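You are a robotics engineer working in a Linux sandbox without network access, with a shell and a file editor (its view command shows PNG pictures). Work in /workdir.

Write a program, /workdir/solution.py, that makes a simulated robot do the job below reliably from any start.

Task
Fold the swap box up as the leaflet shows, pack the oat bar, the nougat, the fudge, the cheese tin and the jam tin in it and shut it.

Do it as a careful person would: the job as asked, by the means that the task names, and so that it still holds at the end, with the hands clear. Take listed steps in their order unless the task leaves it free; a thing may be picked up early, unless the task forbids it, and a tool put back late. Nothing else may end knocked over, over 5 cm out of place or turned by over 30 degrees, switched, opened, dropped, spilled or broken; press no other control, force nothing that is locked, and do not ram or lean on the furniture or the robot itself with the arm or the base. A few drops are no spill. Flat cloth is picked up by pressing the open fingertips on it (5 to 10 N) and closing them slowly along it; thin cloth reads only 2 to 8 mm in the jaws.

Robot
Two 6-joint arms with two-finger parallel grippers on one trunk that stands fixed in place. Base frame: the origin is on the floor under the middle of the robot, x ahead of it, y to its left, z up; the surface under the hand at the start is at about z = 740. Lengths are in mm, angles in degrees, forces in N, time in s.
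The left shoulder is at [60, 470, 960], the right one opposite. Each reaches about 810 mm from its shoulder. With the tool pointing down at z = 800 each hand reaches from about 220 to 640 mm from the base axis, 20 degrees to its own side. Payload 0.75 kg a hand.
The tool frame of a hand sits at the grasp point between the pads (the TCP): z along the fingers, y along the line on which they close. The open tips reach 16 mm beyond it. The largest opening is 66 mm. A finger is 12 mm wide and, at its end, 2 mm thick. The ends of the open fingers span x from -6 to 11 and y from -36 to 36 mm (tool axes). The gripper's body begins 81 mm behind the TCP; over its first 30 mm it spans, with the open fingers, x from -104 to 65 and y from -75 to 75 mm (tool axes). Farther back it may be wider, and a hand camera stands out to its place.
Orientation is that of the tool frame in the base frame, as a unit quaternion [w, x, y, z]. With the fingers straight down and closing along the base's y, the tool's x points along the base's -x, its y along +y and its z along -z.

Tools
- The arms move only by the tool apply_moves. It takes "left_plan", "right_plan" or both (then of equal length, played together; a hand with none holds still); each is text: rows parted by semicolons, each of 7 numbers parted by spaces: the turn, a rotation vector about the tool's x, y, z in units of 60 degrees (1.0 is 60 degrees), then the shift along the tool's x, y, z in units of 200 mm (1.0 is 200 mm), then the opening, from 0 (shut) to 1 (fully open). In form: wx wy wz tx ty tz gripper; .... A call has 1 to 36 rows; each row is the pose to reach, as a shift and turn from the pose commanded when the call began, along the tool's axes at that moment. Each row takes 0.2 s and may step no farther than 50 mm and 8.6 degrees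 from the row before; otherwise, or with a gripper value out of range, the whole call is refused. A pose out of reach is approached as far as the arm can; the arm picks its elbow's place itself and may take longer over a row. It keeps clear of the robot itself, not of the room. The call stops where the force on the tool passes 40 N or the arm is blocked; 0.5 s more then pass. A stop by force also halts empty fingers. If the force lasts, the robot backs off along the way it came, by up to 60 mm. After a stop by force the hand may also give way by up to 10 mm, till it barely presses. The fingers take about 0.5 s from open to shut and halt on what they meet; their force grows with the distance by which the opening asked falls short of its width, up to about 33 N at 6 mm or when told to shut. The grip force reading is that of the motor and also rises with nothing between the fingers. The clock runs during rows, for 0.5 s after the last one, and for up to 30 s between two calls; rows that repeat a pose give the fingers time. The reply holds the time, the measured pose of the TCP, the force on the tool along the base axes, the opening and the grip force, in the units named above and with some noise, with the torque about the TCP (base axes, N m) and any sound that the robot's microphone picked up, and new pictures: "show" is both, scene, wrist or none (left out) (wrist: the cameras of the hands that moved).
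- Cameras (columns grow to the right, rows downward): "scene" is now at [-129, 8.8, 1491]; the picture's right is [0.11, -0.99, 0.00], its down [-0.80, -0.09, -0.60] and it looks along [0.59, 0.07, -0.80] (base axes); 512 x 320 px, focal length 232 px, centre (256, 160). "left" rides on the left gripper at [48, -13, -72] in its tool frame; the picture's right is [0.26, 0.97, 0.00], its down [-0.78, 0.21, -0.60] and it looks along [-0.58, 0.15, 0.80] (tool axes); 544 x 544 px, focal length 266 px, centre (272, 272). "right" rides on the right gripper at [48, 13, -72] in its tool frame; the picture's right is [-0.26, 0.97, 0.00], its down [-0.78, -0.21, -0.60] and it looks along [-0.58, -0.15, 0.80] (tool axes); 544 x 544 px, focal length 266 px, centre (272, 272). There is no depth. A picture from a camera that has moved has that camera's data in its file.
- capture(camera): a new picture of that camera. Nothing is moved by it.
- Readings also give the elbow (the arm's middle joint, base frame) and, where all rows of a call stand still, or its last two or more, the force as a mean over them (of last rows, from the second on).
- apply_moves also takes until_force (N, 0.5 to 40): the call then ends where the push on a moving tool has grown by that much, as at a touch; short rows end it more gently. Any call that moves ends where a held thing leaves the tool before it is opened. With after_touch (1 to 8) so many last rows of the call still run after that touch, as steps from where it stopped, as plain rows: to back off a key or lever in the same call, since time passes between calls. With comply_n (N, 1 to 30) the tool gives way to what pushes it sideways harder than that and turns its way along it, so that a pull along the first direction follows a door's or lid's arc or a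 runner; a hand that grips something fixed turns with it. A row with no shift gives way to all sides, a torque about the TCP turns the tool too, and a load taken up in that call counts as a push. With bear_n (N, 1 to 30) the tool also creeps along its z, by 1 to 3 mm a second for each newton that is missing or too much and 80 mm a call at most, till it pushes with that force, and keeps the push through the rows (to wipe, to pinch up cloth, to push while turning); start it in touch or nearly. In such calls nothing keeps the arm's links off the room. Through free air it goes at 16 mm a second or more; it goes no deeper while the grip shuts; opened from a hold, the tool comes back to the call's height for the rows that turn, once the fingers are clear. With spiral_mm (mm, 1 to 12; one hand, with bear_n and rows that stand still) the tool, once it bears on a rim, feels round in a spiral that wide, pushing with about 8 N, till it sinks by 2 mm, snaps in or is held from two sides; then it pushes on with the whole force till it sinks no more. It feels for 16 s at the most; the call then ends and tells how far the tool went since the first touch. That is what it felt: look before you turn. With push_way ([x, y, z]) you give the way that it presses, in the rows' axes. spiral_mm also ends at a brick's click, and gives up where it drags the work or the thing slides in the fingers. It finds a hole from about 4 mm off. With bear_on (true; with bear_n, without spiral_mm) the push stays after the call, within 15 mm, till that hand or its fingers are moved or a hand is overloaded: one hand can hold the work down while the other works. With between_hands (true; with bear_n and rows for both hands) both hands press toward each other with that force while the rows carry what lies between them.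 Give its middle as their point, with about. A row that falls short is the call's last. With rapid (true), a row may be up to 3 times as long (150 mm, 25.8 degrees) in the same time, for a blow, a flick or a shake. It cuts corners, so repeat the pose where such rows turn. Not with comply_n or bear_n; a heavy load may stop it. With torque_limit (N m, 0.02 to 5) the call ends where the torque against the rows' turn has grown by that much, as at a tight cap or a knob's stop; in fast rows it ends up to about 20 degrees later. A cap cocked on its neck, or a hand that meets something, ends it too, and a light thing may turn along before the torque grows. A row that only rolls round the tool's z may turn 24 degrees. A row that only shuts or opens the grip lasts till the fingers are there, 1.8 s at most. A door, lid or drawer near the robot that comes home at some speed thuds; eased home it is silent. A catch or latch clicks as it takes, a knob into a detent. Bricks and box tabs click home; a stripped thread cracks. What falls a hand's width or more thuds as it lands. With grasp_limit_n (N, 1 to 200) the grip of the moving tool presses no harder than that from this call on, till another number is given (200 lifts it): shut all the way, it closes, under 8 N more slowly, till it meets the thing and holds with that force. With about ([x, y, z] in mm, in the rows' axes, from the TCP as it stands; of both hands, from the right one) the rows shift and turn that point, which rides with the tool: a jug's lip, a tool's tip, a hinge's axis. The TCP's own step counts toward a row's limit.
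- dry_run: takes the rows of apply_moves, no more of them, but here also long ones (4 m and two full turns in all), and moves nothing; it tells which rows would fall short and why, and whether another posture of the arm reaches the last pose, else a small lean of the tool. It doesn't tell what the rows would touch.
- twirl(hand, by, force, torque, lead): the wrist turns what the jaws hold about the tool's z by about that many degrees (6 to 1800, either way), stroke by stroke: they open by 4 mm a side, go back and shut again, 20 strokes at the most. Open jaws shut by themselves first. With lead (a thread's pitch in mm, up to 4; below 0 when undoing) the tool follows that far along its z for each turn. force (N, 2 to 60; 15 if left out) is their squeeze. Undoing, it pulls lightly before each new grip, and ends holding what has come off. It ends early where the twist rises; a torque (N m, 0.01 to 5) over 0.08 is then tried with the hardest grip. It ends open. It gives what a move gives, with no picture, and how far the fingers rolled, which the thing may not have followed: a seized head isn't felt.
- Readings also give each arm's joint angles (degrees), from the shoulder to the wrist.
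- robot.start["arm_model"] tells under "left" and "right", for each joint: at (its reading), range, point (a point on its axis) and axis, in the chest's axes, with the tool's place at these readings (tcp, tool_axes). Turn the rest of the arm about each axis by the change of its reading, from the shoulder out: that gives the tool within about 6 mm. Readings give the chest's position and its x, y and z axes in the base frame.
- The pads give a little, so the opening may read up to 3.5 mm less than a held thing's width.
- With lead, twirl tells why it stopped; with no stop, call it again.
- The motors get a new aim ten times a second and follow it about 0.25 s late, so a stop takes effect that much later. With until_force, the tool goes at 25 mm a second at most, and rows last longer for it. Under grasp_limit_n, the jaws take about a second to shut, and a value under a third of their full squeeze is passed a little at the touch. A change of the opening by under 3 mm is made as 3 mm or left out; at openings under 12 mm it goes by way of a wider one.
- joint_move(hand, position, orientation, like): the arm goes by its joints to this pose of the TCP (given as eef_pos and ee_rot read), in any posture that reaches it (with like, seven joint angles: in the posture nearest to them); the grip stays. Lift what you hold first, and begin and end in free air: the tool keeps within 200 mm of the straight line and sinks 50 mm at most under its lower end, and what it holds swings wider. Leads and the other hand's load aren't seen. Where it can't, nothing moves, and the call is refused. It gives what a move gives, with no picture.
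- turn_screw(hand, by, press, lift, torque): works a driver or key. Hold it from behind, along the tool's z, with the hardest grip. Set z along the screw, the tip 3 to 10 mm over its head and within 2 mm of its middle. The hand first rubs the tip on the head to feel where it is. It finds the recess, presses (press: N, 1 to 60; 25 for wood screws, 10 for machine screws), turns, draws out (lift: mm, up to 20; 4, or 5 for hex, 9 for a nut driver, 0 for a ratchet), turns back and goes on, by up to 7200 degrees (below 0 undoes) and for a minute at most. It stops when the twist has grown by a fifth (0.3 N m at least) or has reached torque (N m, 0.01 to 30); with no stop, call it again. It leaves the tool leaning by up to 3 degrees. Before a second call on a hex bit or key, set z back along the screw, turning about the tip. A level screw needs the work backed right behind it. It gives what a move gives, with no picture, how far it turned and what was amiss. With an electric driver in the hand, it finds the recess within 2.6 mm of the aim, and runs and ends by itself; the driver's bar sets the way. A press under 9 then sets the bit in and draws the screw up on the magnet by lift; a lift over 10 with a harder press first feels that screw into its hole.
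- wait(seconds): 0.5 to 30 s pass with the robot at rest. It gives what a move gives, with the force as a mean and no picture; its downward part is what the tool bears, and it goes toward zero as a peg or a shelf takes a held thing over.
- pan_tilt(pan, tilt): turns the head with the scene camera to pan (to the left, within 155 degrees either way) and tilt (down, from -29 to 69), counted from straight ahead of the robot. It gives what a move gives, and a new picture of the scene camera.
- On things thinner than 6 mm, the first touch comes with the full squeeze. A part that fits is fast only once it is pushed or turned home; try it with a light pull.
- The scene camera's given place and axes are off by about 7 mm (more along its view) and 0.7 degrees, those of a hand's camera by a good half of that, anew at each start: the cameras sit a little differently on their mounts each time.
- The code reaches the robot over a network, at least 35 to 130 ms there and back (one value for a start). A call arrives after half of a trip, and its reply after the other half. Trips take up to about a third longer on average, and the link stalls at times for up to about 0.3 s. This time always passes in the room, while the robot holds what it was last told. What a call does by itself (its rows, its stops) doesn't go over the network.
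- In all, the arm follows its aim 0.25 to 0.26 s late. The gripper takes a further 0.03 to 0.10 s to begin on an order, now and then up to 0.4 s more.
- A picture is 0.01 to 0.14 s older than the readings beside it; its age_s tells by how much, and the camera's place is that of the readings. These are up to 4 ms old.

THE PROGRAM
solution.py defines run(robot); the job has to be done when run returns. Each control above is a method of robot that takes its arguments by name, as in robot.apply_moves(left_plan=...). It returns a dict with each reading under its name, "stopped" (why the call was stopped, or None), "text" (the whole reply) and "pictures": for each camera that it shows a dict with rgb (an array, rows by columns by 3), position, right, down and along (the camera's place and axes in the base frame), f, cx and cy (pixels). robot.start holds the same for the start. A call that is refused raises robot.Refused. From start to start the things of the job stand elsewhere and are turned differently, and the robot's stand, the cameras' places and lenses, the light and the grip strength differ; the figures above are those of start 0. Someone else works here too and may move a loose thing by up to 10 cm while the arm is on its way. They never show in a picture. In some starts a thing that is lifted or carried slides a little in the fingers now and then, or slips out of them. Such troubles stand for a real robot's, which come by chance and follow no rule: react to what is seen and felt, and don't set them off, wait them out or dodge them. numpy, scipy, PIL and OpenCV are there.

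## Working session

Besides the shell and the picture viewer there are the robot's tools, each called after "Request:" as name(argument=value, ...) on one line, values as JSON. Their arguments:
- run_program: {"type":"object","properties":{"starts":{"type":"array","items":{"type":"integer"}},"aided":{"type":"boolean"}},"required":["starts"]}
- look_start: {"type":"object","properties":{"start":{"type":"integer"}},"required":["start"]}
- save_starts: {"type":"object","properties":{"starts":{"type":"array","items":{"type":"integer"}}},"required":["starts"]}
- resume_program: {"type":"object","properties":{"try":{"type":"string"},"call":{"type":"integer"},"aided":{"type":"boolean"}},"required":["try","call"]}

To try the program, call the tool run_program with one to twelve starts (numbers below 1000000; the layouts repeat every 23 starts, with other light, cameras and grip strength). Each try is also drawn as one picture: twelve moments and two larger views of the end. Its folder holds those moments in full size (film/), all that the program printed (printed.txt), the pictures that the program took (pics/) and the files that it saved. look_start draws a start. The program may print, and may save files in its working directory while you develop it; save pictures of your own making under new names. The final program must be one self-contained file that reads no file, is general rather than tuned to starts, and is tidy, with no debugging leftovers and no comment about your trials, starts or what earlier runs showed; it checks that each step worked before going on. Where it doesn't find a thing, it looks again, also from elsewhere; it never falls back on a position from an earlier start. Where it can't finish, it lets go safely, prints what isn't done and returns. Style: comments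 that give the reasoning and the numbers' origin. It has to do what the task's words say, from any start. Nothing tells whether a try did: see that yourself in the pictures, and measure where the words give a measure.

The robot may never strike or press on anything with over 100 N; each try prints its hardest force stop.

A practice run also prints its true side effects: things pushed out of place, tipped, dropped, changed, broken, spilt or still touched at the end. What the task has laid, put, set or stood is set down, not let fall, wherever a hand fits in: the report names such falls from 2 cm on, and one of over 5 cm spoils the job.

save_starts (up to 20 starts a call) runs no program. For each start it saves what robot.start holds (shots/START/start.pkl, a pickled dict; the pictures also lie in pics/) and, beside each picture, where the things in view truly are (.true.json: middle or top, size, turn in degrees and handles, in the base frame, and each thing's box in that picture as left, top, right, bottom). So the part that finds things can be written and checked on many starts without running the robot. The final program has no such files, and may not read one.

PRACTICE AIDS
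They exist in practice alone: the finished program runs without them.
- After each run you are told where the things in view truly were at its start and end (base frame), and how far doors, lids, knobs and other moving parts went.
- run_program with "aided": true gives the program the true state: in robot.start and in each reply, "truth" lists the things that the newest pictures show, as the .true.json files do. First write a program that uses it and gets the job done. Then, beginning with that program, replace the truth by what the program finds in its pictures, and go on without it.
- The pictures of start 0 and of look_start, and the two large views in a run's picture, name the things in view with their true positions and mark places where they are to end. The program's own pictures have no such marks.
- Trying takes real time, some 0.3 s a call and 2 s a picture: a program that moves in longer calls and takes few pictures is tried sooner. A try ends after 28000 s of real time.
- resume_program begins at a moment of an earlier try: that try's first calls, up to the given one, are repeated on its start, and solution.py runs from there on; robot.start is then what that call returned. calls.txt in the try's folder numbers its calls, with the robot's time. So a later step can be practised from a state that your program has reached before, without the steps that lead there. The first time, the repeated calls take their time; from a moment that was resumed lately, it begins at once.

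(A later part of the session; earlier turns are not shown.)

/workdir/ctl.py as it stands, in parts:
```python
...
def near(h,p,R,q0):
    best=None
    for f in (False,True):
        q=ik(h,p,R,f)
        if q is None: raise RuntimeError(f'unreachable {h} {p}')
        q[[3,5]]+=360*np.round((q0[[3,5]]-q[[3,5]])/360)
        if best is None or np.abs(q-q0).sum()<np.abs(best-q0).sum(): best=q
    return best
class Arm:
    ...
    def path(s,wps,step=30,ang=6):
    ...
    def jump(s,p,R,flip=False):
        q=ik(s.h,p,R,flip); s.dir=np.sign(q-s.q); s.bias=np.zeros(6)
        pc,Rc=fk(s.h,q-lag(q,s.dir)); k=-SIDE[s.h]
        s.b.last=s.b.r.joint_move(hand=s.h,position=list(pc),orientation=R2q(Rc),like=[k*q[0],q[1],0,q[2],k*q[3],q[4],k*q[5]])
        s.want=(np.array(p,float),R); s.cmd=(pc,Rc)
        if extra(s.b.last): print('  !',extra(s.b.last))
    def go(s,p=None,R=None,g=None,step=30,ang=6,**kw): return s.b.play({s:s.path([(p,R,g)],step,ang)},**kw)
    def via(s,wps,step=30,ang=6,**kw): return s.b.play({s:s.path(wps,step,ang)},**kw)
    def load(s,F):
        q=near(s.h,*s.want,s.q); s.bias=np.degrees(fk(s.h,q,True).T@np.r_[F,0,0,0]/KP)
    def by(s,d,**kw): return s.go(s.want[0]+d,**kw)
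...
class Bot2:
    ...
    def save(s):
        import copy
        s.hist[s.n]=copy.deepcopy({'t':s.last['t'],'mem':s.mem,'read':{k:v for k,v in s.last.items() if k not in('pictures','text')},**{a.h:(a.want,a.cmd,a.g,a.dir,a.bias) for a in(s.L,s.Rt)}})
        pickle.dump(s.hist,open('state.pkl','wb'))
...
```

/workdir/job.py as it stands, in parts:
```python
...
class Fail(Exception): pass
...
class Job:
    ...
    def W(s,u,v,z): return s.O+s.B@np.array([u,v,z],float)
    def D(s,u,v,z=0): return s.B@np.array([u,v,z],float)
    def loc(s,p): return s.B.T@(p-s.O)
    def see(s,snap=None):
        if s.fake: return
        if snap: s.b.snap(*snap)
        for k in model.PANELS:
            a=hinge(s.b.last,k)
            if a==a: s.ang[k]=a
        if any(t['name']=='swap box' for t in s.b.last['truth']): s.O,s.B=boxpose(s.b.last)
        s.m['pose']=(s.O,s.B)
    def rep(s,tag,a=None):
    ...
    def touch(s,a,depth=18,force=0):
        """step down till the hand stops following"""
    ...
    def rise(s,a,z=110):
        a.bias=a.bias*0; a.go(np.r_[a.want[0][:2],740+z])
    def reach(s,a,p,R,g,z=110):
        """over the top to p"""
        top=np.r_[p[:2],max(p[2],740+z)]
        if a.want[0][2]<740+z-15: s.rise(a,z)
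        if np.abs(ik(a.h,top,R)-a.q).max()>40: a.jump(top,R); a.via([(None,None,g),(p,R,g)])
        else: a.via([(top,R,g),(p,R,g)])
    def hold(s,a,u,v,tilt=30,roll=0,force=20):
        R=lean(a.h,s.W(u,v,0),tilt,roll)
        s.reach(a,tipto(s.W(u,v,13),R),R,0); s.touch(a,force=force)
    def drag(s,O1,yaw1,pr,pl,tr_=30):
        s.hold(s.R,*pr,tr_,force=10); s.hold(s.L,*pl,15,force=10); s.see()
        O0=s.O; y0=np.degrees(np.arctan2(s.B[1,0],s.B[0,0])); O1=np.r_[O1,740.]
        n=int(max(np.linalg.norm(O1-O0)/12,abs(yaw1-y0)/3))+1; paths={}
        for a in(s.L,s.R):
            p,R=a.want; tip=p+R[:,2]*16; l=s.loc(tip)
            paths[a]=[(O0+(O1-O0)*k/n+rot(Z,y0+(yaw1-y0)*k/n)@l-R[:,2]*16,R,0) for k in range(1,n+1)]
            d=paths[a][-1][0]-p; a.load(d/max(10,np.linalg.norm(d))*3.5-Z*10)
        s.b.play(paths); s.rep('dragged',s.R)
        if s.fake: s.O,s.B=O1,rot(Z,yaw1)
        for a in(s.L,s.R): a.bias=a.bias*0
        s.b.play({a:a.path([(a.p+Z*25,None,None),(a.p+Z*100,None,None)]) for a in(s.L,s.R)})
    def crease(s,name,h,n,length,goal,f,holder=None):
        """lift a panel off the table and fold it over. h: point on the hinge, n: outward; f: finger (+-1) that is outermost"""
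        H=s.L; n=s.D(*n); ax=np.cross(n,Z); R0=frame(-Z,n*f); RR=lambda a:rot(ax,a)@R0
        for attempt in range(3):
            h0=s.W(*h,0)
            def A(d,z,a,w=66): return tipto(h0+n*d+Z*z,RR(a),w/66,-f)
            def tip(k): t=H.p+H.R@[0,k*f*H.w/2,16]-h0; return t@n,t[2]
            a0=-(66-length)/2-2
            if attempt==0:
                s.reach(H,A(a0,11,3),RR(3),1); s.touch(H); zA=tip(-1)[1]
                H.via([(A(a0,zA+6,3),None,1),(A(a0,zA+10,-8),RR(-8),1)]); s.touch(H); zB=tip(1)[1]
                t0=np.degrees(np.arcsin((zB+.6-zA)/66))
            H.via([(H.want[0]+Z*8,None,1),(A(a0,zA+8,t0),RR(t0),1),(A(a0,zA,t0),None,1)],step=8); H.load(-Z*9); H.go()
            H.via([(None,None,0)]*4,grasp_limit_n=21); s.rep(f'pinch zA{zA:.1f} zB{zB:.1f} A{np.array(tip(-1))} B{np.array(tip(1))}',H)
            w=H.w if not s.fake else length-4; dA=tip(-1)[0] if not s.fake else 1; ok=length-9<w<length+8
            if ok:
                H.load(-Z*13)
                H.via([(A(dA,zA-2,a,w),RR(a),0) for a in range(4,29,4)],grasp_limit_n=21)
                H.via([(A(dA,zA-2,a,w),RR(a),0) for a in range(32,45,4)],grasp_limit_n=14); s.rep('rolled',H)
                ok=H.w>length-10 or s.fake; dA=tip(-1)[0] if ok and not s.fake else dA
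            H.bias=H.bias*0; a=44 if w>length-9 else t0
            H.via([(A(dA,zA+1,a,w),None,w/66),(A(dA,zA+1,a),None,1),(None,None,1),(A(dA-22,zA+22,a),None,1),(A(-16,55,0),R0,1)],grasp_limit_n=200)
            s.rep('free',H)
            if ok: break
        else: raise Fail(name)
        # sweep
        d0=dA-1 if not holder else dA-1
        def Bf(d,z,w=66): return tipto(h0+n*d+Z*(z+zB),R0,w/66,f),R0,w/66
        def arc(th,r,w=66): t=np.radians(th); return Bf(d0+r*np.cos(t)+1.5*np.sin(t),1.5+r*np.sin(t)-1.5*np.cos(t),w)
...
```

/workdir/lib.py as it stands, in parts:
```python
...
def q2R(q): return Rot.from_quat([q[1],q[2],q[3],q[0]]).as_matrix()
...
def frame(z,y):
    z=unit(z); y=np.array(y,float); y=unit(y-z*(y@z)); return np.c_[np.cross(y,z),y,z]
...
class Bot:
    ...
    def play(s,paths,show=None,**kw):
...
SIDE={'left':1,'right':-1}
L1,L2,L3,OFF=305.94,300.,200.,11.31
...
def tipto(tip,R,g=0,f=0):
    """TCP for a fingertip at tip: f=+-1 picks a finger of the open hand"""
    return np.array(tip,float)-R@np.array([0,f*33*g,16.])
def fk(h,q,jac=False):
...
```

```bash
cd /workdir && cat fake.py hist.py model.py geo.py vis.py mont.py; ls runs | tail -5; ls runs/026_start0; cat runs/026_start0/printed.txt
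```

```text
"""offline stand-in: follows commands exactly, warns on reach / joint limits / hand clearance"""
import sys,os,json,copy; sys.path.insert(0,'/workdir')
from geo import *
class Fake:
    class Refused(Exception): pass
    fake=True
    def __init__(s,start=0):
        s.start=pickle.load(open(f'/workdir/shots/{start}/start.pkl','rb'))
        s.start['truth']=json.load(open(f'/workdir/shots/{start}/pics/000_scene.true.json'))['things']
        s.st={h:[np.array(s.start[h+'_eef_pos']),q2R(s.start[h+'_ee_rot']),1.] for h in SIDE}; s.n=0; s.t=0; s.q={h:ik(h,*s.st[h][:2]) for h in SIDE}
    def chk(s,w):
        from ctl import near
        for h in SIDE:
            p,R,g=s.st[h]
            if ik(h,p,R) is None: w['reach '+h]=p; continue
            q=s.q[h]=near(h,p,R,s.q[h])
            if q[1]>68 or q[2]<11 or abs(q[3])>175 or q[4]>122 or q[4]<-100 or abs(q[5])>172: w['joint '+h]=q
            P,r=spheres(h,p,R,g); z=(P[10:,2]-r[10:]).min()-740
            if z<10: w['table '+h]=min(z,w.get('table '+h,99))
            d=np.hypot(np.maximum(P[:,0]-175,0),np.maximum(P[:,2]-833,0))-r
            if d.min()<8: w['deck '+h]=min(d.min(),w.get('deck '+h,99))
        d=gap(*[spheres(h,*s.st[h]) for h in SIDE])
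        if d<15: w['hands']=min(d,w.get('hands',99))
    def rep(s,w):
        s.n+=1
        if w: print('  WARN call',s.n,{k:np.round(v,0) for k,v in w.items()})
        r=dict(s.start); r.update(stopped=None,text='',t=s.t)
        for h in SIDE:
            p,R,g=s.st[h]; q=s.q[h]; k=-SIDE[h]
            r.update({h+'_eef_pos':p,h+'_ee_rot':R2q(R),h+'_grip_width':66*g,h+'_joint angles':[k*q[0],q[1],0,q[2],k*q[3],q[4],k*q[5]]})
        return r
    def apply_moves(s,left_plan=None,right_plan=None,**kw):
        pl={h:np.array([[float(v) for v in r.split()] for r in t.split(';')]) for h,t in(('left',left_plan),('right',right_plan)) if t}
        s0=copy.deepcopy(s.st); w={}
        for i in range(len(next(iter(pl.values())))):
            for h,rows in pl.items():
                p,R,g=s0[h]; r=rows[i]; s.st[h]=[p+R@r[3:6]*200,R@Rot.from_rotvec(np.radians(r[:3]*60)).as_matrix(),r[6]]
            s.chk(w); s.t+=.2
        s.t+=.5
        return s.rep(w)
    def joint_move(s,hand,position,orientation,like=None):
        k=-SIDE[hand]; s.st[hand][:2]=np.array(position),q2R(orientation); s.q[hand]=np.array([k*like[0],like[1],like[3],k*like[4],like[5],k*like[6]]); w={}; s.chk(w); s.t+=2
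        return s.rep(w)
    def capture(s,camera): return dict(s.start)
    def wait(s,seconds): return s.rep({})
    def pan_tilt(s,**kw): return s.rep({})
if __name__=='__main__':
    import runpy,builtins
    os.makedirs('/tmp/fk',exist_ok=True); os.chdir('/tmp/fk')
    pr=print
    if 'v' not in sys.argv: builtins.print=lambda *a,**k: pr(*a,**k) if a and 'WARN' in str(a[0]) else None
    f=Fake(int(sys.argv[1]) if len(sys.argv)>1 else 0); runpy.run_path('/workdir/solution.py')['run'](f); pr('calls',f.n,'t',f.t)
import sys; from lib import *
def show(run,h,a,b):
    st=pickle.load(open(run+'/state.pkl','rb'))
    for k in range(a,b+1):
        if k not in st: continue
        r=st[k]['read']; O,B=boxpose(r); p=np.array(r[h+'_eef_pos']); R=q2R(r[h+'_ee_rot']); w=r[h+'_grip_width']
        print(k,'f+',B.T@(p+R@[0,w/2,16]-O),'f-',B.T@(p+R@[0,-w/2,16]-O),'F',np.round(B.T@r[h+'_force']).astype(int),'M',np.round(B.T@r[h+'_moment']*100).astype(int),'w',w,r[h+'_grip_force'],tr(r))
if __name__=='__main__':
    import glob
    show(glob.glob('runs/%03d_*'%int(sys.argv[1]))[0] if sys.argv[1].isdigit() else sys.argv[1],{'l':'left','r':'right'}[sys.argv[2]],int(sys.argv[3]),int(sys.argv[4]))
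from lib import *
def _m(P): return [(-u,v) for u,v in P]
def _sym(P): return P+_m(P)[::-1]
EAR=[(103,88),(103,144),(139,144),(148,135),(148,88)]
WING=[(96,146),(120,152),(133,168),(137,190),(137,300),(130,311),(96,311)]
# name: parent, point on hinge, outward direction, outline (flat layout)
PANELS={'base':(None,None,None,_sym([(101.5,-91.5),(101.5,91.5)])),
 'Rs':('base',(101.5,0),(1,0),[(101.5,-88),(150.5,-88),(150.5,88),(101.5,88)]),
 'Ls':('base',(-101.5,0),(-1,0),_m([(101.5,-88),(150.5,-88),(150.5,88),(101.5,88)])),
 'Rbe':('Rs',(125,88),(0,1),EAR),'Lbe':('Ls',(-125,88),(0,1),_m(EAR)),
 'Rfe':('Rs',(125,-88),(0,-1),[(u,-v) for u,v in EAR]),'Lfe':('Ls',(-125,-88),(0,-1),[(-u,-v) for u,v in EAR]),
 'fw':('base',(0,-91.5),(0,-1),_sym([(101.5,-91.5),(101.5,-140.5)])),
 'wt':('fw',(0,-140.5),(0,-1),_sym([(98,-140.5),(98,-147.4)])),
 'iw':('wt',(0,-147.4),(0,-1),_sym([(98,-147.4),(98,-193),(73,-193),(73,-196),(38,-196),(38,-193)])),
 'bw':('base',(0,91.5),(0,1),_sym([(101.5,91.5),(101.5,140.7)])),
 'lid':('bw',(0,140.7),(0,1),_sym([(96,140.7),(96,313)])),
 'flap':('lid',(0,313),(0,1),_sym([(93,313),(93,340),(83,355)])),
 'Rw':('lid',(96,230),(1,0),WING),'Lw':('lid',(-96,230),(-1,0),_m(WING))}
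def frames(ang):
    T={}
    for k,(par,h,n,_) in PANELS.items():
        if par is None: T[k]=(np.eye(3),np.zeros(3)); continue
        R=rot([n[1],-n[0],0],ang.get(k,0)); h=np.r_[h,1.5]; R0,t0=T[par]
        T[k]=(R0@R,R0@(h-R@h)+t0)
    return T
def cloud(ang,st=8):
    out={}
    for k,(R,t) in frames(ang).items():
        P=np.array(PANELS[k][3],float); lo,hi=P.min(0),P.max(0)
        U,V=np.meshgrid(np.linspace(lo[0],hi[0],int((hi[0]-lo[0])/st)+2),np.linspace(lo[1],hi[1],int((hi[1]-lo[1])/st)+2))
        out[k]=np.c_[U.ravel(),V.ravel(),U.ravel()*0+1.5]@R.T+t
    return out
from lib import *
def spheres(h,p,R,g):
    w=33*g; S=[]
    for s in(-1,1):
        for z,r in((11,5),(-3,9),(-22,15),(-45,20),(-68,18)): S.append((0,s*(w+r*.45),z,r))
    S+=[(0,y,-93,16) for y in range(-60,61,20)]
    S+=[(0,0,-125,36),(0,0,-150,36),(-83,0,-122,29),(-52,0,-135,22),(52,-13*SIDE[h],-80,15),(30,-13*SIDE[h],-85,10),(0,0,-185,35),(0,0,-215,35)]
    S=np.array(S,float); P=p+S[:,:3]@R.T; r=S[:,3]
    q=ik(h,p,R)
    if q is not None:
        a=np.radians(q[1]+OFF); E=np.array([60,470*SIDE[h],960.])+rot([0,0,1],q[0])@np.array([np.sin(a),0,np.cos(a)])*L1
        Wp=p-R[:,2]*200; P=np.r_[P,[Wp+(E-Wp)*k/6 for k in range(1,7)]]; r=np.r_[r,[28]*6]
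    return P,r
def gap(a,b):
    (P,r),(Q,s)=a,b
    return (np.linalg.norm(P[:,None]-Q[None],axis=2)-r[:,None]-s[None]).min()
import json,cv2,numpy as np
from lib import *
from mont import mont
def load(f):
    d=json.load(open(f[:-4]+'.json')); d={k:np.array(v) for k,v in d.items()}; d['rgb']=cv2.imread(f)[:,:,::-1].copy(); return d
def proj(c,P):
    d=np.asarray(P,float)-c['position']; z=d@c['along']
    return np.stack([c['cx']+c['f']*(d@c['right'])/z,c['cy']+c['f']*(d@c['down'])/z],-1)
def ray(c,u,v): return c['along']+c['right']*(u-c['cx'])/c['f']+c['down']*(v-c['cy'])/c['f']
def onz(c,u,v,z):
    d=ray(c,u,v); return c['position']+d*(z-c['position'][2])/d[2]
def ortho(c,o,ex,ey,xr,yr,s):
    X,Y=np.meshgrid(np.arange(xr[0],xr[1],1/s),np.arange(yr[0],yr[1],1/s))
    P=np.array(o)+X[...,None]*np.array(ex)+Y[...,None]*np.array(ey)
    uv=proj(c,P).astype(np.float32)
    return cv2.remap(c['rgb'][:,:,::-1],uv[...,0]-.5,uv[...,1]-.5,cv2.INTER_CUBIC)
def grid(im,xr,yr,s,st=20):
    im=im.copy()
    for x in range(int(np.ceil(xr[0]/st))*st,xr[1],st):
        X=int((x-xr[0])*s); cv2.line(im,(X,0),(X,8),(0,0,255)); cv2.putText(im,str(x),(X-10,20),0,.33,(0,0,255))
        for y in range(int(np.ceil(yr[0]/st))*st,yr[1],st): cv2.circle(im,(X,int((y-yr[0])*s)),1,(0,0,255),-1)
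    for y in range(int(np.ceil(yr[0]/st))*st,yr[1],st):
        Y=int((y-yr[0])*s); cv2.putText(im,str(y),(0,Y+4),0,.33,(0,0,255))
    return im
import sys,cv2,numpy as np
def mont(files,out,cols=3,scale=1.0,labels=None):
    ims=[cv2.imread(f) if isinstance(f,str) else f for f in files]
    ims=[cv2.resize(i,None,fx=scale,fy=scale,interpolation=cv2.INTER_CUBIC if scale>1 else cv2.INTER_AREA) for i in ims]
    h=max(i.shape[0] for i in ims);w=max(i.shape[1] for i in ims)
    rows=(len(ims)+cols-1)//cols
    M=np.zeros((rows*h,cols*w,3),np.uint8)
    for k,i in enumerate(ims):
        r,c=divmod(k,cols);M[r*h:r*h+i.shape[0],c*w:c*w+i.shape[1]]=i
        l=labels[k] if labels else (files[k][-28:] if isinstance(files[k],str) else str(k))
        cv2.putText(M,l,(c*w+3,r*h+14),0,0.45,(0,255,255),1)
    cv2.imwrite(out,M)
if __name__=='__main__':
    mont(sys.argv[4:],sys.argv[1],int(sys.argv[2]),float(sys.argv[3]))
022_start0
023_start0
024_start0
025_start0
026_start0
calls.txt
film
film.png
pics
printed.txt
solution.py
state.pkl
#12 dragged e[-6.4  2.1  0.6] F[5 4 1] w0 box[402, 96, 741]y2t0
== stage 1 ends at call 13
#28 pinch zA4.2 zB1.9 A[-1.5  4.2] B[46.7  3.2] e[-0.   0.2  0.4] F[-4  4 16] w48 box[402, 97, 741]y2t0
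#30 rolled e[ 2.8  1.1 -3.2] F[-3  3  4] w23 box[401, 97, 741]y2t0 Ls=8
#31 free e[-0.7 -0.6 -0.5] F[ 5 -7 -4] w66 box[406, 95, 741]y3t0 Ls=7
#34 pinch zA4.2 zB1.9 A[0.7 4.3] B[47.1  3.1] e[-1.4  2.1  0.4] F[-4  6 14] w46 box[405, 94, 741]y3t0 Ls=8
#36 rolled e[1.2 1.9 4. ] F[-6  8 18] w46 box[405, 94, 741]y3t0 Ls=54
#37 free e[ 0.5 -1.1  0.8] F[ 4 -7 -3] w66 box[406, 94, 741]y3t0 Ls=22
  WARN right body near Lfe 4 at upright
#40 upright e[ 0.4  6.1 -2. ] F[-11   9   0] w41 box[407, 94, 742]y2t0 Ls=107
#41 over e[1.2 5.6 0.9] F[-11  10  14] w31 box[408, 94, 741]y1t0 Ls=140 Lbe=-9 Lfe=-9
#42 Ls e[1.3 1.6 0.3] F[ 6 -6 -4] w30 box[408, 94, 741]y1t0 Ls=71
LIMIT left [-32.3  66.3  34.1  -4.7  85.2  57.3]
LIMIT left [-32.3  66.7  34.1  -4.7  84.3  57.3]
LIMIT left [-32.3  67.1  34.1  -4.7  83.9  57.3]
#54 pinch zA3.6 zB1.1 A[34.4  3.7] B[34.4  3.7] e[12.1  9.7  1.1] F[ 9 -3 10] w0 box[400, 97, 741]y5t0 Rbe=1 Ls=71
LIMIT left [-32.   68.5  30.3  -0.7  81.5  57. ]
Traceback (most recent call last):
  File "solution.py", line 15, in run
    j.crease('Rs',(101.5,55),(1,0),49,146,1); j.rise(L); j.rise(R); done()
    ~~~~~~~~^^^^^^^^^^^^^^^^^^^^^^^^^^^^^^^^
  File "/workdir/job.py", line 89, in crease
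    H.via([(A(dA,zA+1,a,w),None,w/66),(A(dA,zA+1,a),None,1),(None,None,1),(A(dA-22,zA+22,a),None,1),(A(-16,55,0),R0,1)],grasp_limit_n=200)
    ~~~~~^^^^^^^^^^^^^^^^^^^^^^^^^^^^^^^^^^^^^^^^^^^^^^^^^^^^^^^^^^^^^^^^^^^^^^^^^^^^^^^^^^^^^^^^^^^^^^^^^^^^^^^^^^^^^^^^^^^^^^^^^^^^^^^^^
  File "/workdir/ctl.py", line 53, in via
    def via(s,wps,step=30,ang=6,**kw): return s.b.play({s:s.path(wps,step,ang)},**kw)
                                              ~~~~~~~~^^^^^^^^^^^^^^^^^^^^^^^^^^^^^^^
  File "/workdir/ctl.py", line 83, in play
    paths={a:a.comp(p+[p[-1]]*(n-len(p))) for a,p in paths.items()}
             ~~~~~~^^^^^^^^^^^^^^^^^^^^^^
  File "/workdir/ctl.py", line 40, in comp
    q=near(s.h,p,R,q0); s.dir=np.clip(s.dir+(q-q0)/.15,-1,1); q0=q
  File "/workdir/ctl.py", line 12, in near
    if q is None: raise RuntimeError(f'unreachable {h} {p}')
                  ^^^^^^^^^^^^^^^^^^^^^^^^^^^^^^^^^^^^^^^^^^
RuntimeError: unreachable left [576.1 152.5 759.6]
```

View /workdir/start0/pics/000_scene.png

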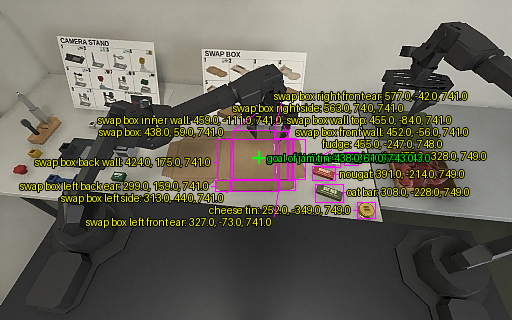

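View /workdir/runs/026_start0/film.png

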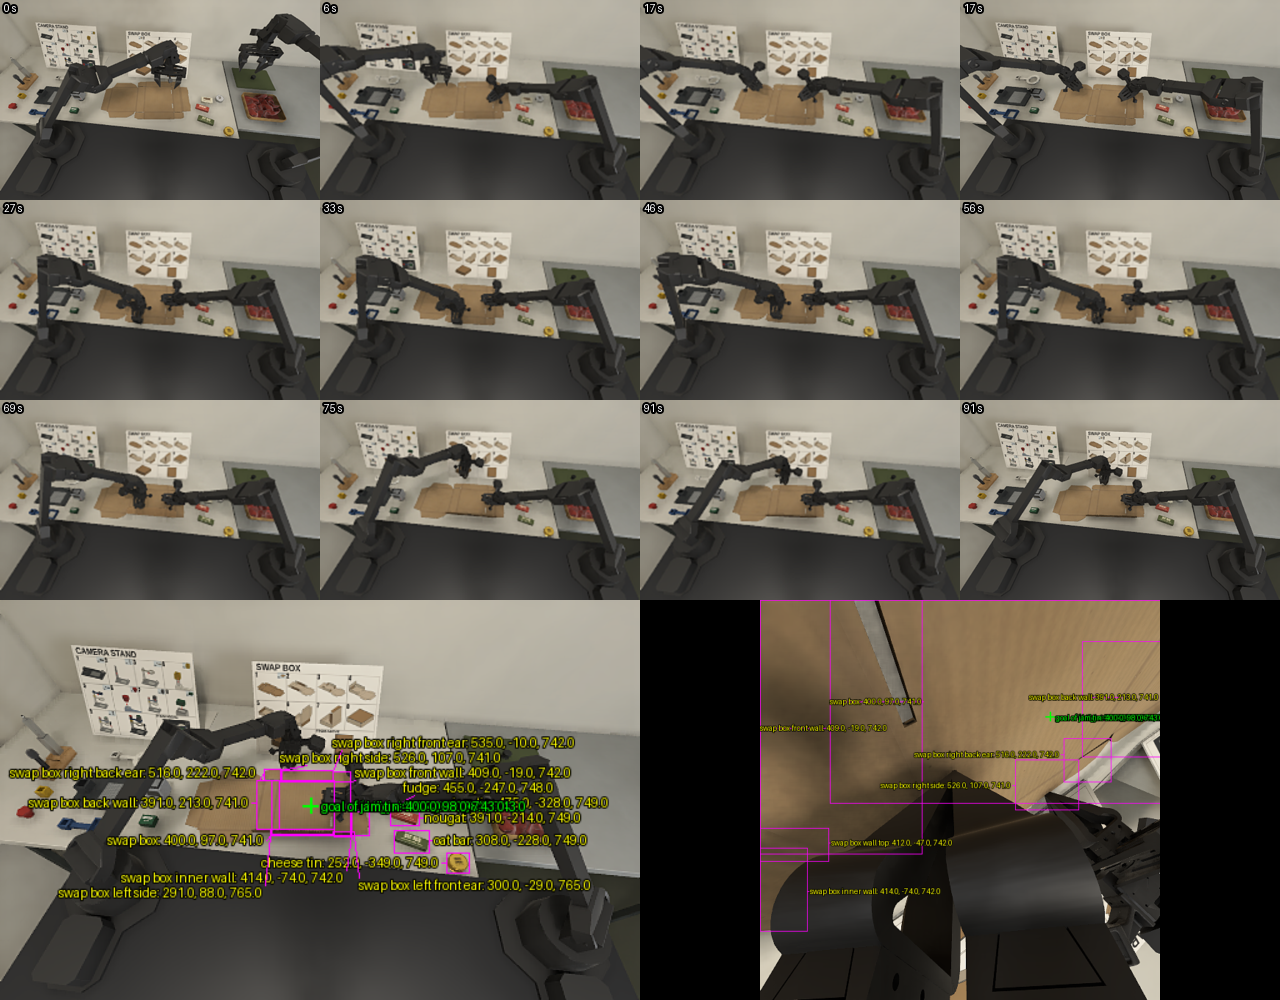

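```bash
cd /workdir && ls pics | head -50; python3 -c "
import json
d=json.load(open('shots/0/pics/000_scene.true.json'))
for t in d['things']: print(t)
"
```

```text
{'name': 'swap box', 'centre': [438.0, 59.0, 741.0], 'size': [203.0, 183.0, 3.0], 'yaw': 7.0, 'tilt': 0, 'foot_top_z': [740.0, 743.0], 'box': [230, 139, 279, 180]}
{'name': 'oat bar', 'centre': [308.0, -228.0, 749.0], 'size': [92.0, 34.0, 18.0], 'yaw': -107.0, 'tilt': 0, 'foot_top_z': [740.0, 758.0], 'box': [315, 184, 343, 202]}
{'name': 'swap box inside', 'top': [438.0, 61.0, 743.0], 'size': [176.0, 146.0], 'yaw': 7.0}
{'name': 'nougat', 'centre': [391.0, -214.0, 749.0], 'size': [80.0, 32.0, 18.0], 'yaw': -106.0, 'tilt': 0, 'foot_top_z': [740.0, 758.0], 'box': [312, 166, 335, 180]}
{'name': 'fudge', 'centre': [455.0, -247.0, 748.0], 'size': [70.0, 40.0, 17.0], 'yaw': -93.0, 'tilt': 0, 'foot_top_z': [740.0, 757.0], 'box': [322, 155, 340, 167]}
{'name': 'cheese tin', 'centre': [252.0, -349.0, 749.0], 'size': [52.0, 52.0, 19.0], 'yaw': -81.0, 'tilt': 0, 'foot_top_z': [740.0, 759.0], 'box': [357, 202, 375, 218]}
{'name': 'jam tin', 'centre': [475.0, -328.0, 749.0], 'size': [52.0, 52.0, 19.0], 'yaw': -88.0, 'tilt': 0, 'foot_top_z': [740.0, 759.0], 'box': [344, 152, 358, 165]}
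{'name': 'swap box left side', 'centre': [313.0, 44.0, 741.0], 'moves': 'turns', 'axis': [-0.12, 0.99, 0.0], 'pivot': [337.0, 47.0, 741.0], 'now': 0.0, 'shut_open': [90.0, 0.0], 'box': [230, 179, 279, 191]}
{'name': 'swap box left front ear', 'centre': [327.0, -73.0, 741.0], 'handles': [[340.0, -94.0, 741.0]], 'moves': 'turns', 'axis': [-0.99, -0.12, 0.0], 'pivot': [323.0, -44.0, 741.0], 'now': -0.0, 'shut_open': [90.0, 0.0], 'box': [278, 180, 295, 190]}
{'name': 'swap box front wall', 'centre': [452.0, -56.0, 741.0], 'moves': 'turns', 'axis': [-0.99, -0.12, 0.0], 'pivot': [449.0, -32.0, 741.0], 'now': -0.0, 'shut_open': [90.0, 0.0], 'box': [275, 138, 292, 180]}
{'name': 'swap box wall top', 'centre': [455.0, -84.0, 741.0], 'moves': 'turns', 'axis': [-0.99, -0.12, 0.0], 'pivot': [455.0, -81.0, 741.0], 'now': -0.0, 'shut_open': [90.0, 0.0], 'box': [287, 139, 293, 179]}
{'name': 'swap box left back ear', 'centre': [299.0, 159.0, 741.0], 'handles': [[306.0, 181.0, 741.0]], 'moves': 'turns', 'axis': [0.99, 0.12, 0.0], 'pivot': [302.0, 132.0, 741.0], 'now': 0.0, 'shut_open': [90.0, 0.0], 'box': [215, 180, 231, 191]}
{'name': 'swap box inner wall', 'centre': [459.0, -111.0, 741.0], 'handles': [[461.0, -127.0, 741.0]], 'moves': 'turns', 'axis': [-0.99, -0.12, 0.0], 'pivot': [456.0, -87.0, 741.0], 'now': 0.0, 'shut_open': [90.0, 0.0], 'box': [288, 139, 305, 179]}
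{'name': 'swap box back wall', 'centre': [424.0, 175.0, 741.0], 'moves': 'turns', 'axis': [0.99, 0.12, 0.0], 'pivot': [427.0, 150.0, 741.0], 'now': -0.0, 'shut_open': [90.0, 0.0], 'box': [217, 139, 233, 180]}
{'name': 'swap box right side', 'centre': [563.0, 74.0, 741.0], 'moves': 'turns', 'axis': [0.12, -0.99, 0.0], 'pivot': [539.0, 71.0, 741.0], 'now': 0.0, 'shut_open': [90.0, 0.0], 'box': [233, 130, 275, 139]}
{'name': 'swap box right front ear', 'centre': [577.0, -42.0, 741.0], 'handles': [[576.0, -66.0, 741.0]], 'moves': 'turns', 'axis': [-0.99, -0.12, 0.0], 'pivot': [574.0, -13.0, 741.0], 'now': -0.0, 'shut_open': [90.0, 0.0], 'box': [274, 131, 288, 139]}
```

```bash
cd /workdir && python3 - <<'E'
import re
s=open('job.py').read()
a=s.index('    def drag(')
s=s[:a]+'''    def drag(s,O1,yaw1,pr,pl,tr_=30):
        s.hold(s.R,*pr,tr_,force=10); s.hold(s.L,*pl,15,force=10); s.see()
        O0=s.O; y0=np.degrees(np.arctan2(s.B[1,0],s.B[0,0])); O1=np.r_[O1,740.]
        n=int(max(np.linalg.norm(O1-O0)/12,abs(yaw1-y0)/3))+1; paths={}; goal={}
        for a in(s.L,s.R):
            p,R=a.want; l=s.loc(a.tip); l[2]=s.loc(p+R[:,2]*16)[2]
            paths[a]=[(O0+(O1-O0)*k/n+rot(Z,y0+(yaw1-y0)*k/n)@l-R[:,2]*16,R,0) for k in range(1,n+1)]
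            goal[a]=paths[a][-1][0]+R[:,2]*16
            d=paths[a][-1][0]-p; a.load(d/max(10,np.linalg.norm(d))*3-Z*10)
        s.b.play(paths)
        for i in range(4):
            e={a:(goal[a]-a.tip)*[1,1,0] for a in goal}
            if max(np.linalg.norm(v) for v in e.values())<2.5: break
            s.b.play({a:a.path([(a.want[0]+e[a]*.8,None,None)],step=6) for a in goal})
        s.rep('dragged',s.R)
        if s.fake: s.O,s.B=O1,rot(Z,yaw1)
        s.release(s.L,s.R)
    def release(s,*arms,up=100):
        """take the load off where the hands stand, then lift them"""
        for a in arms: a.bias=a.bias*0
        s.b.play({a:a.path([(a.p,None,None),(a.p+Z*12,None,None),(a.p+Z*up,None,None)],step=25) for a in arms})
    def lift(s,H,h,n,length,f,P=20,N=13):
        """pinch-roll. returns (hinge offset along n, table height reading)"""
        ax=np.cross(n,Z); R0=frame(-Z,n*f); RR=lambda a:rot(ax,a)@R0
        a0=-(66-length)/2-1; hover=.2
        for attempt in range(5):
            h0=s.W(*h,0)
            def A(d,z,a,w=66): return tipto(h0+n*d+Z*z,RR(a),w/66,-f)
            def tip(k): t=H.p+H.R@[0,k*f*H.w/2,16]-h0; return np.array([t@n,t[2]])
            if attempt==0:
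                s.reach(H,A(a0,14,6),RR(6),1); s.touch(H,25); zA=tip(-1)[1]
                H.via([(A(a0,zA+8,6),None,1),(A(a0,zA+16,-10),RR(-10),1)]); s.touch(H,25); zB=tip(1)[1]
                H.by(Z*6)
            t0=np.degrees(np.arcsin((zB+hover-zA)/66))
            H.via([(A(a0,zA+8,t0),RR(t0),1),(A(a0,zA,t0),None,1)],step=8); H.load(-Z*P); H.go()
            for i in range(3):
                e=tip(1)[1]-zB-hover
                if abs(e)<.3 or s.fake: break
                t0-=np.clip(e,-2,2)/1.15; H.go(A(a0,zA,t0),RR(t0))
            g=(length-10)/66; pre=f'zA{zA:.1f} zB{zB:.1f} t{t0:.1f} A{tip(-1)} B{tip(1)}'
            H.via([(None,None,g)]*6,grasp_limit_n=N); s.rep(f'pinch {pre} -> A{tip(-1)} B{tip(1)}',H)
            w=H.w if not s.fake else length+4; dA=tip(-1)[0] if not s.fake else -4; ok=w>length-6
            if ok:
                H.via([(A(dA,zA,t0+a,w),RR(t0+a),g) for a in (.7,1.4,2.1,3,4.5,6)],grasp_limit_n=N); s.rep(f'start A{tip(-1)} B{tip(1)}',H)
                ok=H.w>length-6 or s.fake
            if ok:
                if not s.fake: w=H.w; dA=tip(-1)[0]
                H.via([(A(dA,zA,a,w),RR(a),g) for a in np.arange(t0+9,45,4)],grasp_limit_n=N); s.rep(f'rolled A{tip(-1)} B{tip(1)}',H)
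                ok=H.w>length-7 or s.fake
            H.bias=H.bias*0; p=H.p; R=H.want[1]
            H.via([(p+Z,None,H.w/66),(p+Z+R[:,1]*f*(66-H.w)/2*ok,None,1),(None,None,1),(p-R[:,2]*30,None,1),(A(-16,55,0),R0,1)],grasp_limit_n=200)
            s.rep('free',H)
            if ok: return zB
            hover-=.4
        raise Fail('lift')
    def crease(s,name,h,n,length,goal,f,holder=None):
        """lift a panel off the table and fold it over. h: point on the hinge, n: outward; f: finger (+-1) that is outermost"""
        H=s.L; n=s.D(*n); R0=frame(-Z,n*f)
        zB=s.lift(H,h,n,length,f); h0=s.W(*h,0); d0=0
        def Bf(d,z,w=66): return tipto(h0+n*d+Z*(z+zB),R0,w/66,f),R0,w/66
        def arc(th,r,w=66): t=np.radians(th); return Bf(d0+r*np.cos(t)+1.5*np.sin(t),1.5+r*np.sin(t)-1.5*np.cos(t),w)
        k=length/49
        H.via([Bf(length+9,45),Bf(length+9,4)])
        s.R.load(n*5-Z*22); s.R.go()
        H.load(-n*5); H.via([Bf(d0+45*k,8*k),Bf(d0+35*k,22*k),Bf(d0+22*k,30*k),arc(75,35*k),arc(90,35*k,55),arc(110,37*k,40)],step=8); s.rep('upright',H)
        H.load(-n*4-Z*7); H.via([arc(t,38*k,30) for t in np.linspace(120,min(goal,150),4)],step=8); s.rep('over',H)
        if goal>150: H.load(-Z*20); H.via([arc(t,38*k,30) for t in np.linspace(155,goal,3)],step=8); s.rep('flat',H)
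        H.bias=H.bias*0; s.R.load(-Z*20)
        s.b.play({H:H.path([arc(t,38*k,30) for t in np.linspace(goal,70,6)]+[Bf(d0+30,65,30)],step=15),s.R:s.R.path([(None,None,None)])})
        if s.fake: s.ang[name]=.59*(goal-16)
        s.rep(name,H)
'''
open('job.py','w').write(s)
E
cat > solution.py <<'E'
import sys,os; sys.path.insert(0,'/workdir')
from job import *
def run(robot):
    j=Job(robot); L,R=j.L,j.R
    def stage(k):
        if j.m.get('done',0)>=k: return False
        j.k=k; return True
    def done(): j.m['done']=j.k; j.b.save(); print('== stage',j.k,'ends at call',j.b.n)
    if stage(1):
        L.jump([380,260,930],DOWN)
        j.drag((388,105),3,(0,-70),(0,190)); done()
    if stage(2):
        j.see(['scene']); j.hold(R,0,-66,40,45)
        j.crease('Rs',(101.5,55),(1,0),49,146,1)
        j.crease('Ls',(-101.5,55),(-1,0),49,146,1)
        j.release(R); j.rise(L); done()
E
python3 fake.py 0
```

```text
  WARN call 49 {'deck left': np.float64(4.0)}
  WARN call 50 {'deck left': np.float64(2.0)}
  WARN call 51 {'deck left': np.float64(-1.0)}
calls 65 t 82.9000000000004
```

```bash
cd /workdir && sed -i 's/(388,105),3/(393,108),1/' solution.py && python3 fake.py 0
```

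```text
  WARN call 49 {'deck left': np.float64(8.0)}
  WARN call 50 {'deck left': np.float64(5.0)}
  WARN call 51 {'deck left': np.float64(3.0)}
calls 65 t 82.5000000000004
```

Request:
run_program(starts=[0], aided=true)

```text
start 0: the program crashed; ended at 105 s after 64 calls; force stops 0; side effects: swap box is still touched; picture: runs/027_start0/film.png
truly, at the start (base frame, mm): swap box middle [438.0, 59.0, 741.0], turned 7.0 degrees; oat bar middle [308.0, -228.0, 749.0], turned -107.0 degrees; swap box inside top [438.0, 61.0, 743.0], turned 7.0 degrees; nougat middle [391.0, -214.0, 749.0], turned -106.0 degrees; fudge middle [455.0, -247.0, 748.0], turned -93.0 degrees; cheese tin middle [252.0, -349.0, 749.0], turned -81.0 degrees; jam tin middle [475.0, -328.0, 749.0], turned -88.0 degrees; swap box left side middle [313.0, 44.0, 741.0], turned to 0.0 degrees (shut 90.0, open 0.0); swap box left front ear middle [327.0, -73.0, 741.0], turned to -0.0 degrees (shut 90.0, open 0.0); swap box front wall middle [452.0, -56.0, 741.0], turned to -0.0 degrees (shut 90.0, open 0.0); swap box wall top middle [455.0, -84.0, 741.0], turned to -0.0 degrees (shut 90.0, open 0.0); swap box left back ear middle [299.0, 159.0, 741.0], turned to 0.0 degrees (shut 90.0, open 0.0); swap box inner wall middle [459.0, -111.0, 741.0], turned to 0.0 degrees (shut 90.0, open 0.0); swap box back wall middle [424.0, 175.0, 741.0], turned to -0.0 degrees (shut 90.0, open 0.0); swap box right side middle [563.0, 74.0, 741.0], turned to 0.0 degrees (shut 90.0, open 0.0); swap box right front ear middle [577.0, -42.0, 741.0], turned to -0.0 degrees (shut 90.0, open 0.0)
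truly, at the end (base frame, mm): swap box middle [399.0, 105.0, 741.0], turned 6.0 degrees; oat bar middle [308.0, -228.0, 749.0], turned -107.0 degrees; swap box inside top [399.0, 106.0, 743.0], turned 6.0 degrees; nougat middle [391.0, -214.0, 749.0], turned -106.0 degrees; fudge middle [455.0, -247.0, 748.0], turned -93.0 degrees; cheese tin middle [252.0, -349.0, 749.0], turned -81.0 degrees; jam tin middle [475.0, -328.0, 749.0], turned -88.0 degrees; swap box front wall middle [410.0, -11.0, 742.0], turned to 0.3 degrees (shut 90.0, open 0.0); swap box wall top middle [413.0, -39.0, 742.0], turned to -0.0 degrees (shut 90.0, open 0.0); swap box right side middle [524.0, 117.0, 742.0], turned to 0.0 degrees (shut 90.0, open 0.0); swap box inner wall middle [416.0, -66.0, 742.0], turned to -0.0 degrees (shut 90.0, open 0.0); swap box right back ear middle [512.0, 233.0, 742.0], turned to 0.3 degrees (shut 90.0, open 0.0); swap box left front ear middle [285.0, -25.0, 742.0], turned to 0.1 degrees (shut 90.0, open 0.0); swap box right front ear middle [536.0, 1.0, 742.0], turned to 0.0 degrees (shut 90.0, open 0.0); swap box left side middle [273.0, 92.0, 742.0], turned to 0.2 degrees (shut 90.0, open 0.0); swap box back wall middle [387.0, 220.0, 741.0], turned to 0.0 degrees (shut 90.0, open 0.0)
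truly, parts that move: swap box left side turns from 90 (shut) to 0 (open) degrees: 0 at the start, 0 to 0.2 on the way, 0.2 at the end; swap box left front ear turns from 90 (shut) to 0 (open) degrees: -0 at the start, -0 to 0.1 on the way, 0.1 at the end; swap box front wall turns from 90 (shut) to 0 (open) degrees: -0 at the start, -0 to 0.3 on the way, 0.3 at the end; swap box wall top turns from 90 (shut) to 0 (open) degrees: -0 at the start, -0 to -0 on the way, -0 at the end; swap box left back ear turns from 90 (shut) to 0 (open) degrees: 0 at the start, 0 to 0 on the way, 0 at the end; swap box inner wall turns from 90 (shut) to 0 (open) degrees: 0 at the start, 0 to 0 on the way, -0 at the end; swap box back wall turns from 90 (shut) to 0 (open) degrees: -0 at the start, -0.1 to 0.1 on the way, 0 at the end; swap box right side turns from 90 (shut) to 0 (open) degrees: 0 at the start, 0 to 7.2 on the way, 0 at the end
#16 dragged e[ 15.4 -12.8   0.8] F[  0 -12  12] w0 box[405, 102, 741]y3t0
== stage 1 ends at call 17
LIMIT left [-31.2  65.3  36.4  -5.8  85.2  57.3]
LIMIT left [-31.2  65.6  36.5  -5.8  84.8  57.3]
LIMIT left [-31.2  66.   36.4  -5.8  84.5  57.4]
#34 pinch zA3.8 zB1.1 t-2.1 A[-10.1   3.8] B[55.7  1.4] -> A[-10.1   3.5] B[50.   1.1] e[-3.5 -0.2 -0.3] F[ 3 -3 23] w60 box[406, 103, 741]y3t0
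#35 start A[-3.2  3.9] B[46.7  7.5] e[ 1.9  2.6 -0.1] F[ 15 -10   6] w50 box[404, 103, 741]y4t0 Rs=7
#36 rolled A[0.4 5.6] B[28.7 31.7] e[-0.5  3.  -2.1] F[ 4 -3  5] w38 box[403, 104, 741]y4t0
#37 free e[ 0.2  0.2 -0.4] F[-11   9   0] w66 box[401, 104, 741]y4t0
#41 pinch zA3.8 zB1.1 t-2.9 A[-7.8  4. ] B[58.1  0.8] -> A[-3.1  4. ] B[50.4  1. ] e[ 0.2 -1.1  0.4] F[ 5 -4 18] w54 box[402, 104, 741]y4t0
#42 start A[6.  3.7] B[45.5  6.2] e[ 2.   1.  -0.3] F[ 7 -6  4] w40 box[401, 104, 741]y5t0
#43 free e[ 0.1 -0.6  2.2] F[ 1  0 -5] w66 box[400, 104, 741]y5t0
#46 pinch zA3.8 zB1.1 t-2.8 A[-8.6  3.7] B[56.8  0.5] -> A[-5.8  3.8] B[52.2  0.7] e[-0.3 -1.7  0.1] F[-9  7 21] w58 box[402, 104, 741]y5t0
#47 start A[3.5 3.7] B[42.6  6. ] e[-0.2  0.9 -0.6] F[ 7 -5  7] w39 box[400, 105, 741]y5t0
#48 free e[ 0.1 -0.4  1.2] F[ 0 -1 -5] w66 box[399, 105, 741]y6t0
#54 pinch zA3.8 zB1.1 t-4.5 A[-9.8  5.3] B[55.3  0.6] -> A[6.5 3.5] B[49.6  0.6] e[ 4.5 -0.8  0.8] F[ 8 -5 16] w43 box[399, 105, 741]y6t0
#55 start A[7.4 4.2] B[49.5  5.4] e[ 0.2 -0.4  0.4] F[ 12 -10   6] w42 box[399, 105, 741]y6t0 Rs=5
#56 free e[0.1 0.8 0.5] F[11 -9 -4] w66 box[399, 105, 741]y6t0
#62 pinch zA3.8 zB1.1 t-5.7 A[-8.4  7.1] B[55.6  0.5] -> A[12.2  4.2] B[52.8  1.1] e[8.8 0.  2.2] F[ 2  0 13] w41 box[399, 105, 741]y6t0
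#63 free e[-0.3 -2.6  0.7] F[ 10 -10  -2] w66 box[399, 105, 741]y6t0
Traceback (most recent call last):
  File "solution.py", line 14, in run
    j.crease('Rs',(101.5,55),(1,0),49,146,1)
    ~~~~~~~~^^^^^^^^^^^^^^^^^^^^^^^^^^^^^^^^
  File "/workdir/job.py", line 114, in crease
    zB=s.lift(H,h,n,length,f); h0=s.W(*h,0); d0=0
  File "/workdir/job.py", line 110, in lift
    raise Fail('lift')
job.Fail: lift
```

```bash
cd /workdir && cat > fit.py <<'E'
from ctl import *
import glob
D=[]
for f in sorted(glob.glob('runs/*/state.pkl')):
    st=pickle.load(open(f,'rb'))
    for k,v in st.items():
        r=v.get('read')
        if not r: continue
        for h in SIDE:
            try:
                j=r[h+'_joint angles']; s=-SIDE[h]; q0=np.array([s*j[0],j[1],j[3],s*j[4],j[5],s*j[6]])
                q=near(h,np.array(r[h+'_eef_pos']),q2R(r[h+'_ee_rot']),q0); qc=near(h,*v[h][1],q)
            except Exception as e: continue
            if r['stopped']: continue
            tau=fk(h,q,True).T@np.r_[r[h+'_force'],r[h+'_moment']]
            D.append(np.r_[q,q-qc,tau,v[h][3],v[h][4],r[h+'_eef_pos'][2],SIDE[h],int(f[5:8]),k])
D=np.array(D); np.save('/tmp/D.npy',D); print(D.shape)
q=D[:,:6];e=D[:,6:12];t=D[:,12:18]
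re=np.sin(np.radians(q[:,1]+OFF)); rw=np.sin(np.radians(q[:,1]+q[:,2])); 
rh=np.array([np.sin(np.radians(a[1]+a[2]-0)+np.radians(a[4])*np.cos(np.radians(a[3]))) for a in q])
np.set_printoptions(precision=2)
for i in range(6):
    X=np.c_[np.radians(e[:,i]),np.ones(len(D)),re,rw,rh] if i in(1,2,4) else np.c_[np.radians(e[:,i]),np.ones(len(D))]
    ok=np.ones(len(D),bool)
    for it in range(4):
        c=np.linalg.lstsq(X[ok],t[ok,i],rcond=None)[0]; res=t[:,i]-X@c; ok=np.abs(res)<3*res[ok].std()
    print(i,c,res[ok].std(),ok.sum(),t[:,i].std())
E
python3 fit.py; python3 hist.py 27 r 4 17
```

```text
(1026, 34)
0 [66.1   0.02] 0.3262480061282761 976 1.0943240701119685
1 [165.48  -1.48  -5.93   2.83  -2.31] 1.712429988111293 994 4.295243929932665
2 [193.16  -1.87  -1.14   1.66  -1.52] 1.4543811910628741 995 2.575447152358406
3 [16.91 -0.01] 0.22259056873683053 976 0.35494227107858267
4 [83.1  -2.42  1.64  1.94 -1.46] 1.0578431091392884 1009 1.4296534808360304
5 [ 1.88 -0.  ] 0.04747771841437988 998 0.07253050970232634
4 f+ [ -2.  -69.8   8. ] f- [ -2.  -69.8   8. ] F [-8 -8  6] M [-15  28  -3] w 0.0 25.8 box[439, 60, 741]y7t0
5 f+ [ -1.9 -69.8   8. ] f- [ -1.9 -69.8   8. ] F [-6 -7  8] M [-24  19   3] w 0.0 26.1 box[440, 62, 741]y7t0
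6 f+ [ -2.3 -69.6   7.9] f- [ -2.3 -69.6   7.9] F [ 4  3 10] M [-13  19  -3] w 0.0 25.9 box[440, 62, 741]y7t0
7 f+ [ -2.1 -69.6   7.9] f- [ -2.1 -69.6   7.9] F [ 3  4 11] M [-12  21  -1] w 0.0 25.9 box[440, 62, 741]y7t0
8 f+ [ -2.1 -69.6   7.9] f- [ -2.1 -69.6   7.9] F [ 3  3 12] M [-12  22   0] w 0.0 25.9 box[440, 62, 741]y7t0
9 f+ [ -2.1 -69.6   7.9] f- [ -2.1 -69.6   7.9] F [4 4 9] M [-10  18  -3] w 0.0 25.9 box[440, 62, 741]y7t0
10 f+ [ -2.3 -69.8   7.8] f- [ -2.3 -69.8   7.8] F [3 3 9] M [-4 14 -8] w 0.0 25.7 box[441, 62, 741]y7t0
11 f+ [ -2.3 -69.8   7.8] f- [ -2.3 -69.8   7.8] F [3 2 9] M [-12  18  -1] w 0.0 25.6 box[441, 62, 741]y7t0
12 f+ [ -8.2 -68.5   8.7] f- [ -8.2 -68.5   8.7] F [ -2 -12  13] M [ 12 -14   0] w 0.0 25.9 box[406, 101, 741]y3t0
13 f+ [ -9.1 -68.    8.6] f- [ -9.1 -68.    8.6] F [ 8 -1  8] M [-6 -3 -6] w 0.0 25.7 box[406, 102, 741]y3t0
14 f+ [ -8.8 -67.1   9.1] f- [ -8.8 -67.1   9.1] F [ 9 -2  9] M [ 10 -11   2] w 0.0 25.8 box[405, 102, 741]y3t0
15 f+ [-18.3 -63.7   8.8] f- [-18.3 -63.7   8.8] F [12  2  7] M [ 13 -15   3] w 0.0 25.8 box[405, 102, 741]y3t0
16 f+ [-19.7 -62.7   8.7] f- [-19.7 -62.7   8.7] F [  0 -12  12] M [ 12 -26   8] w 0.0 25.3 box[405, 102, 741]y3t0
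17 f+ [-19.6 -65.2 110. ] f- [-19.6 -65.2 110. ] F [ 0  1 -7] M [ 12 -16   3] w 0.0 25.7 box[405, 101, 742]y3t0
```

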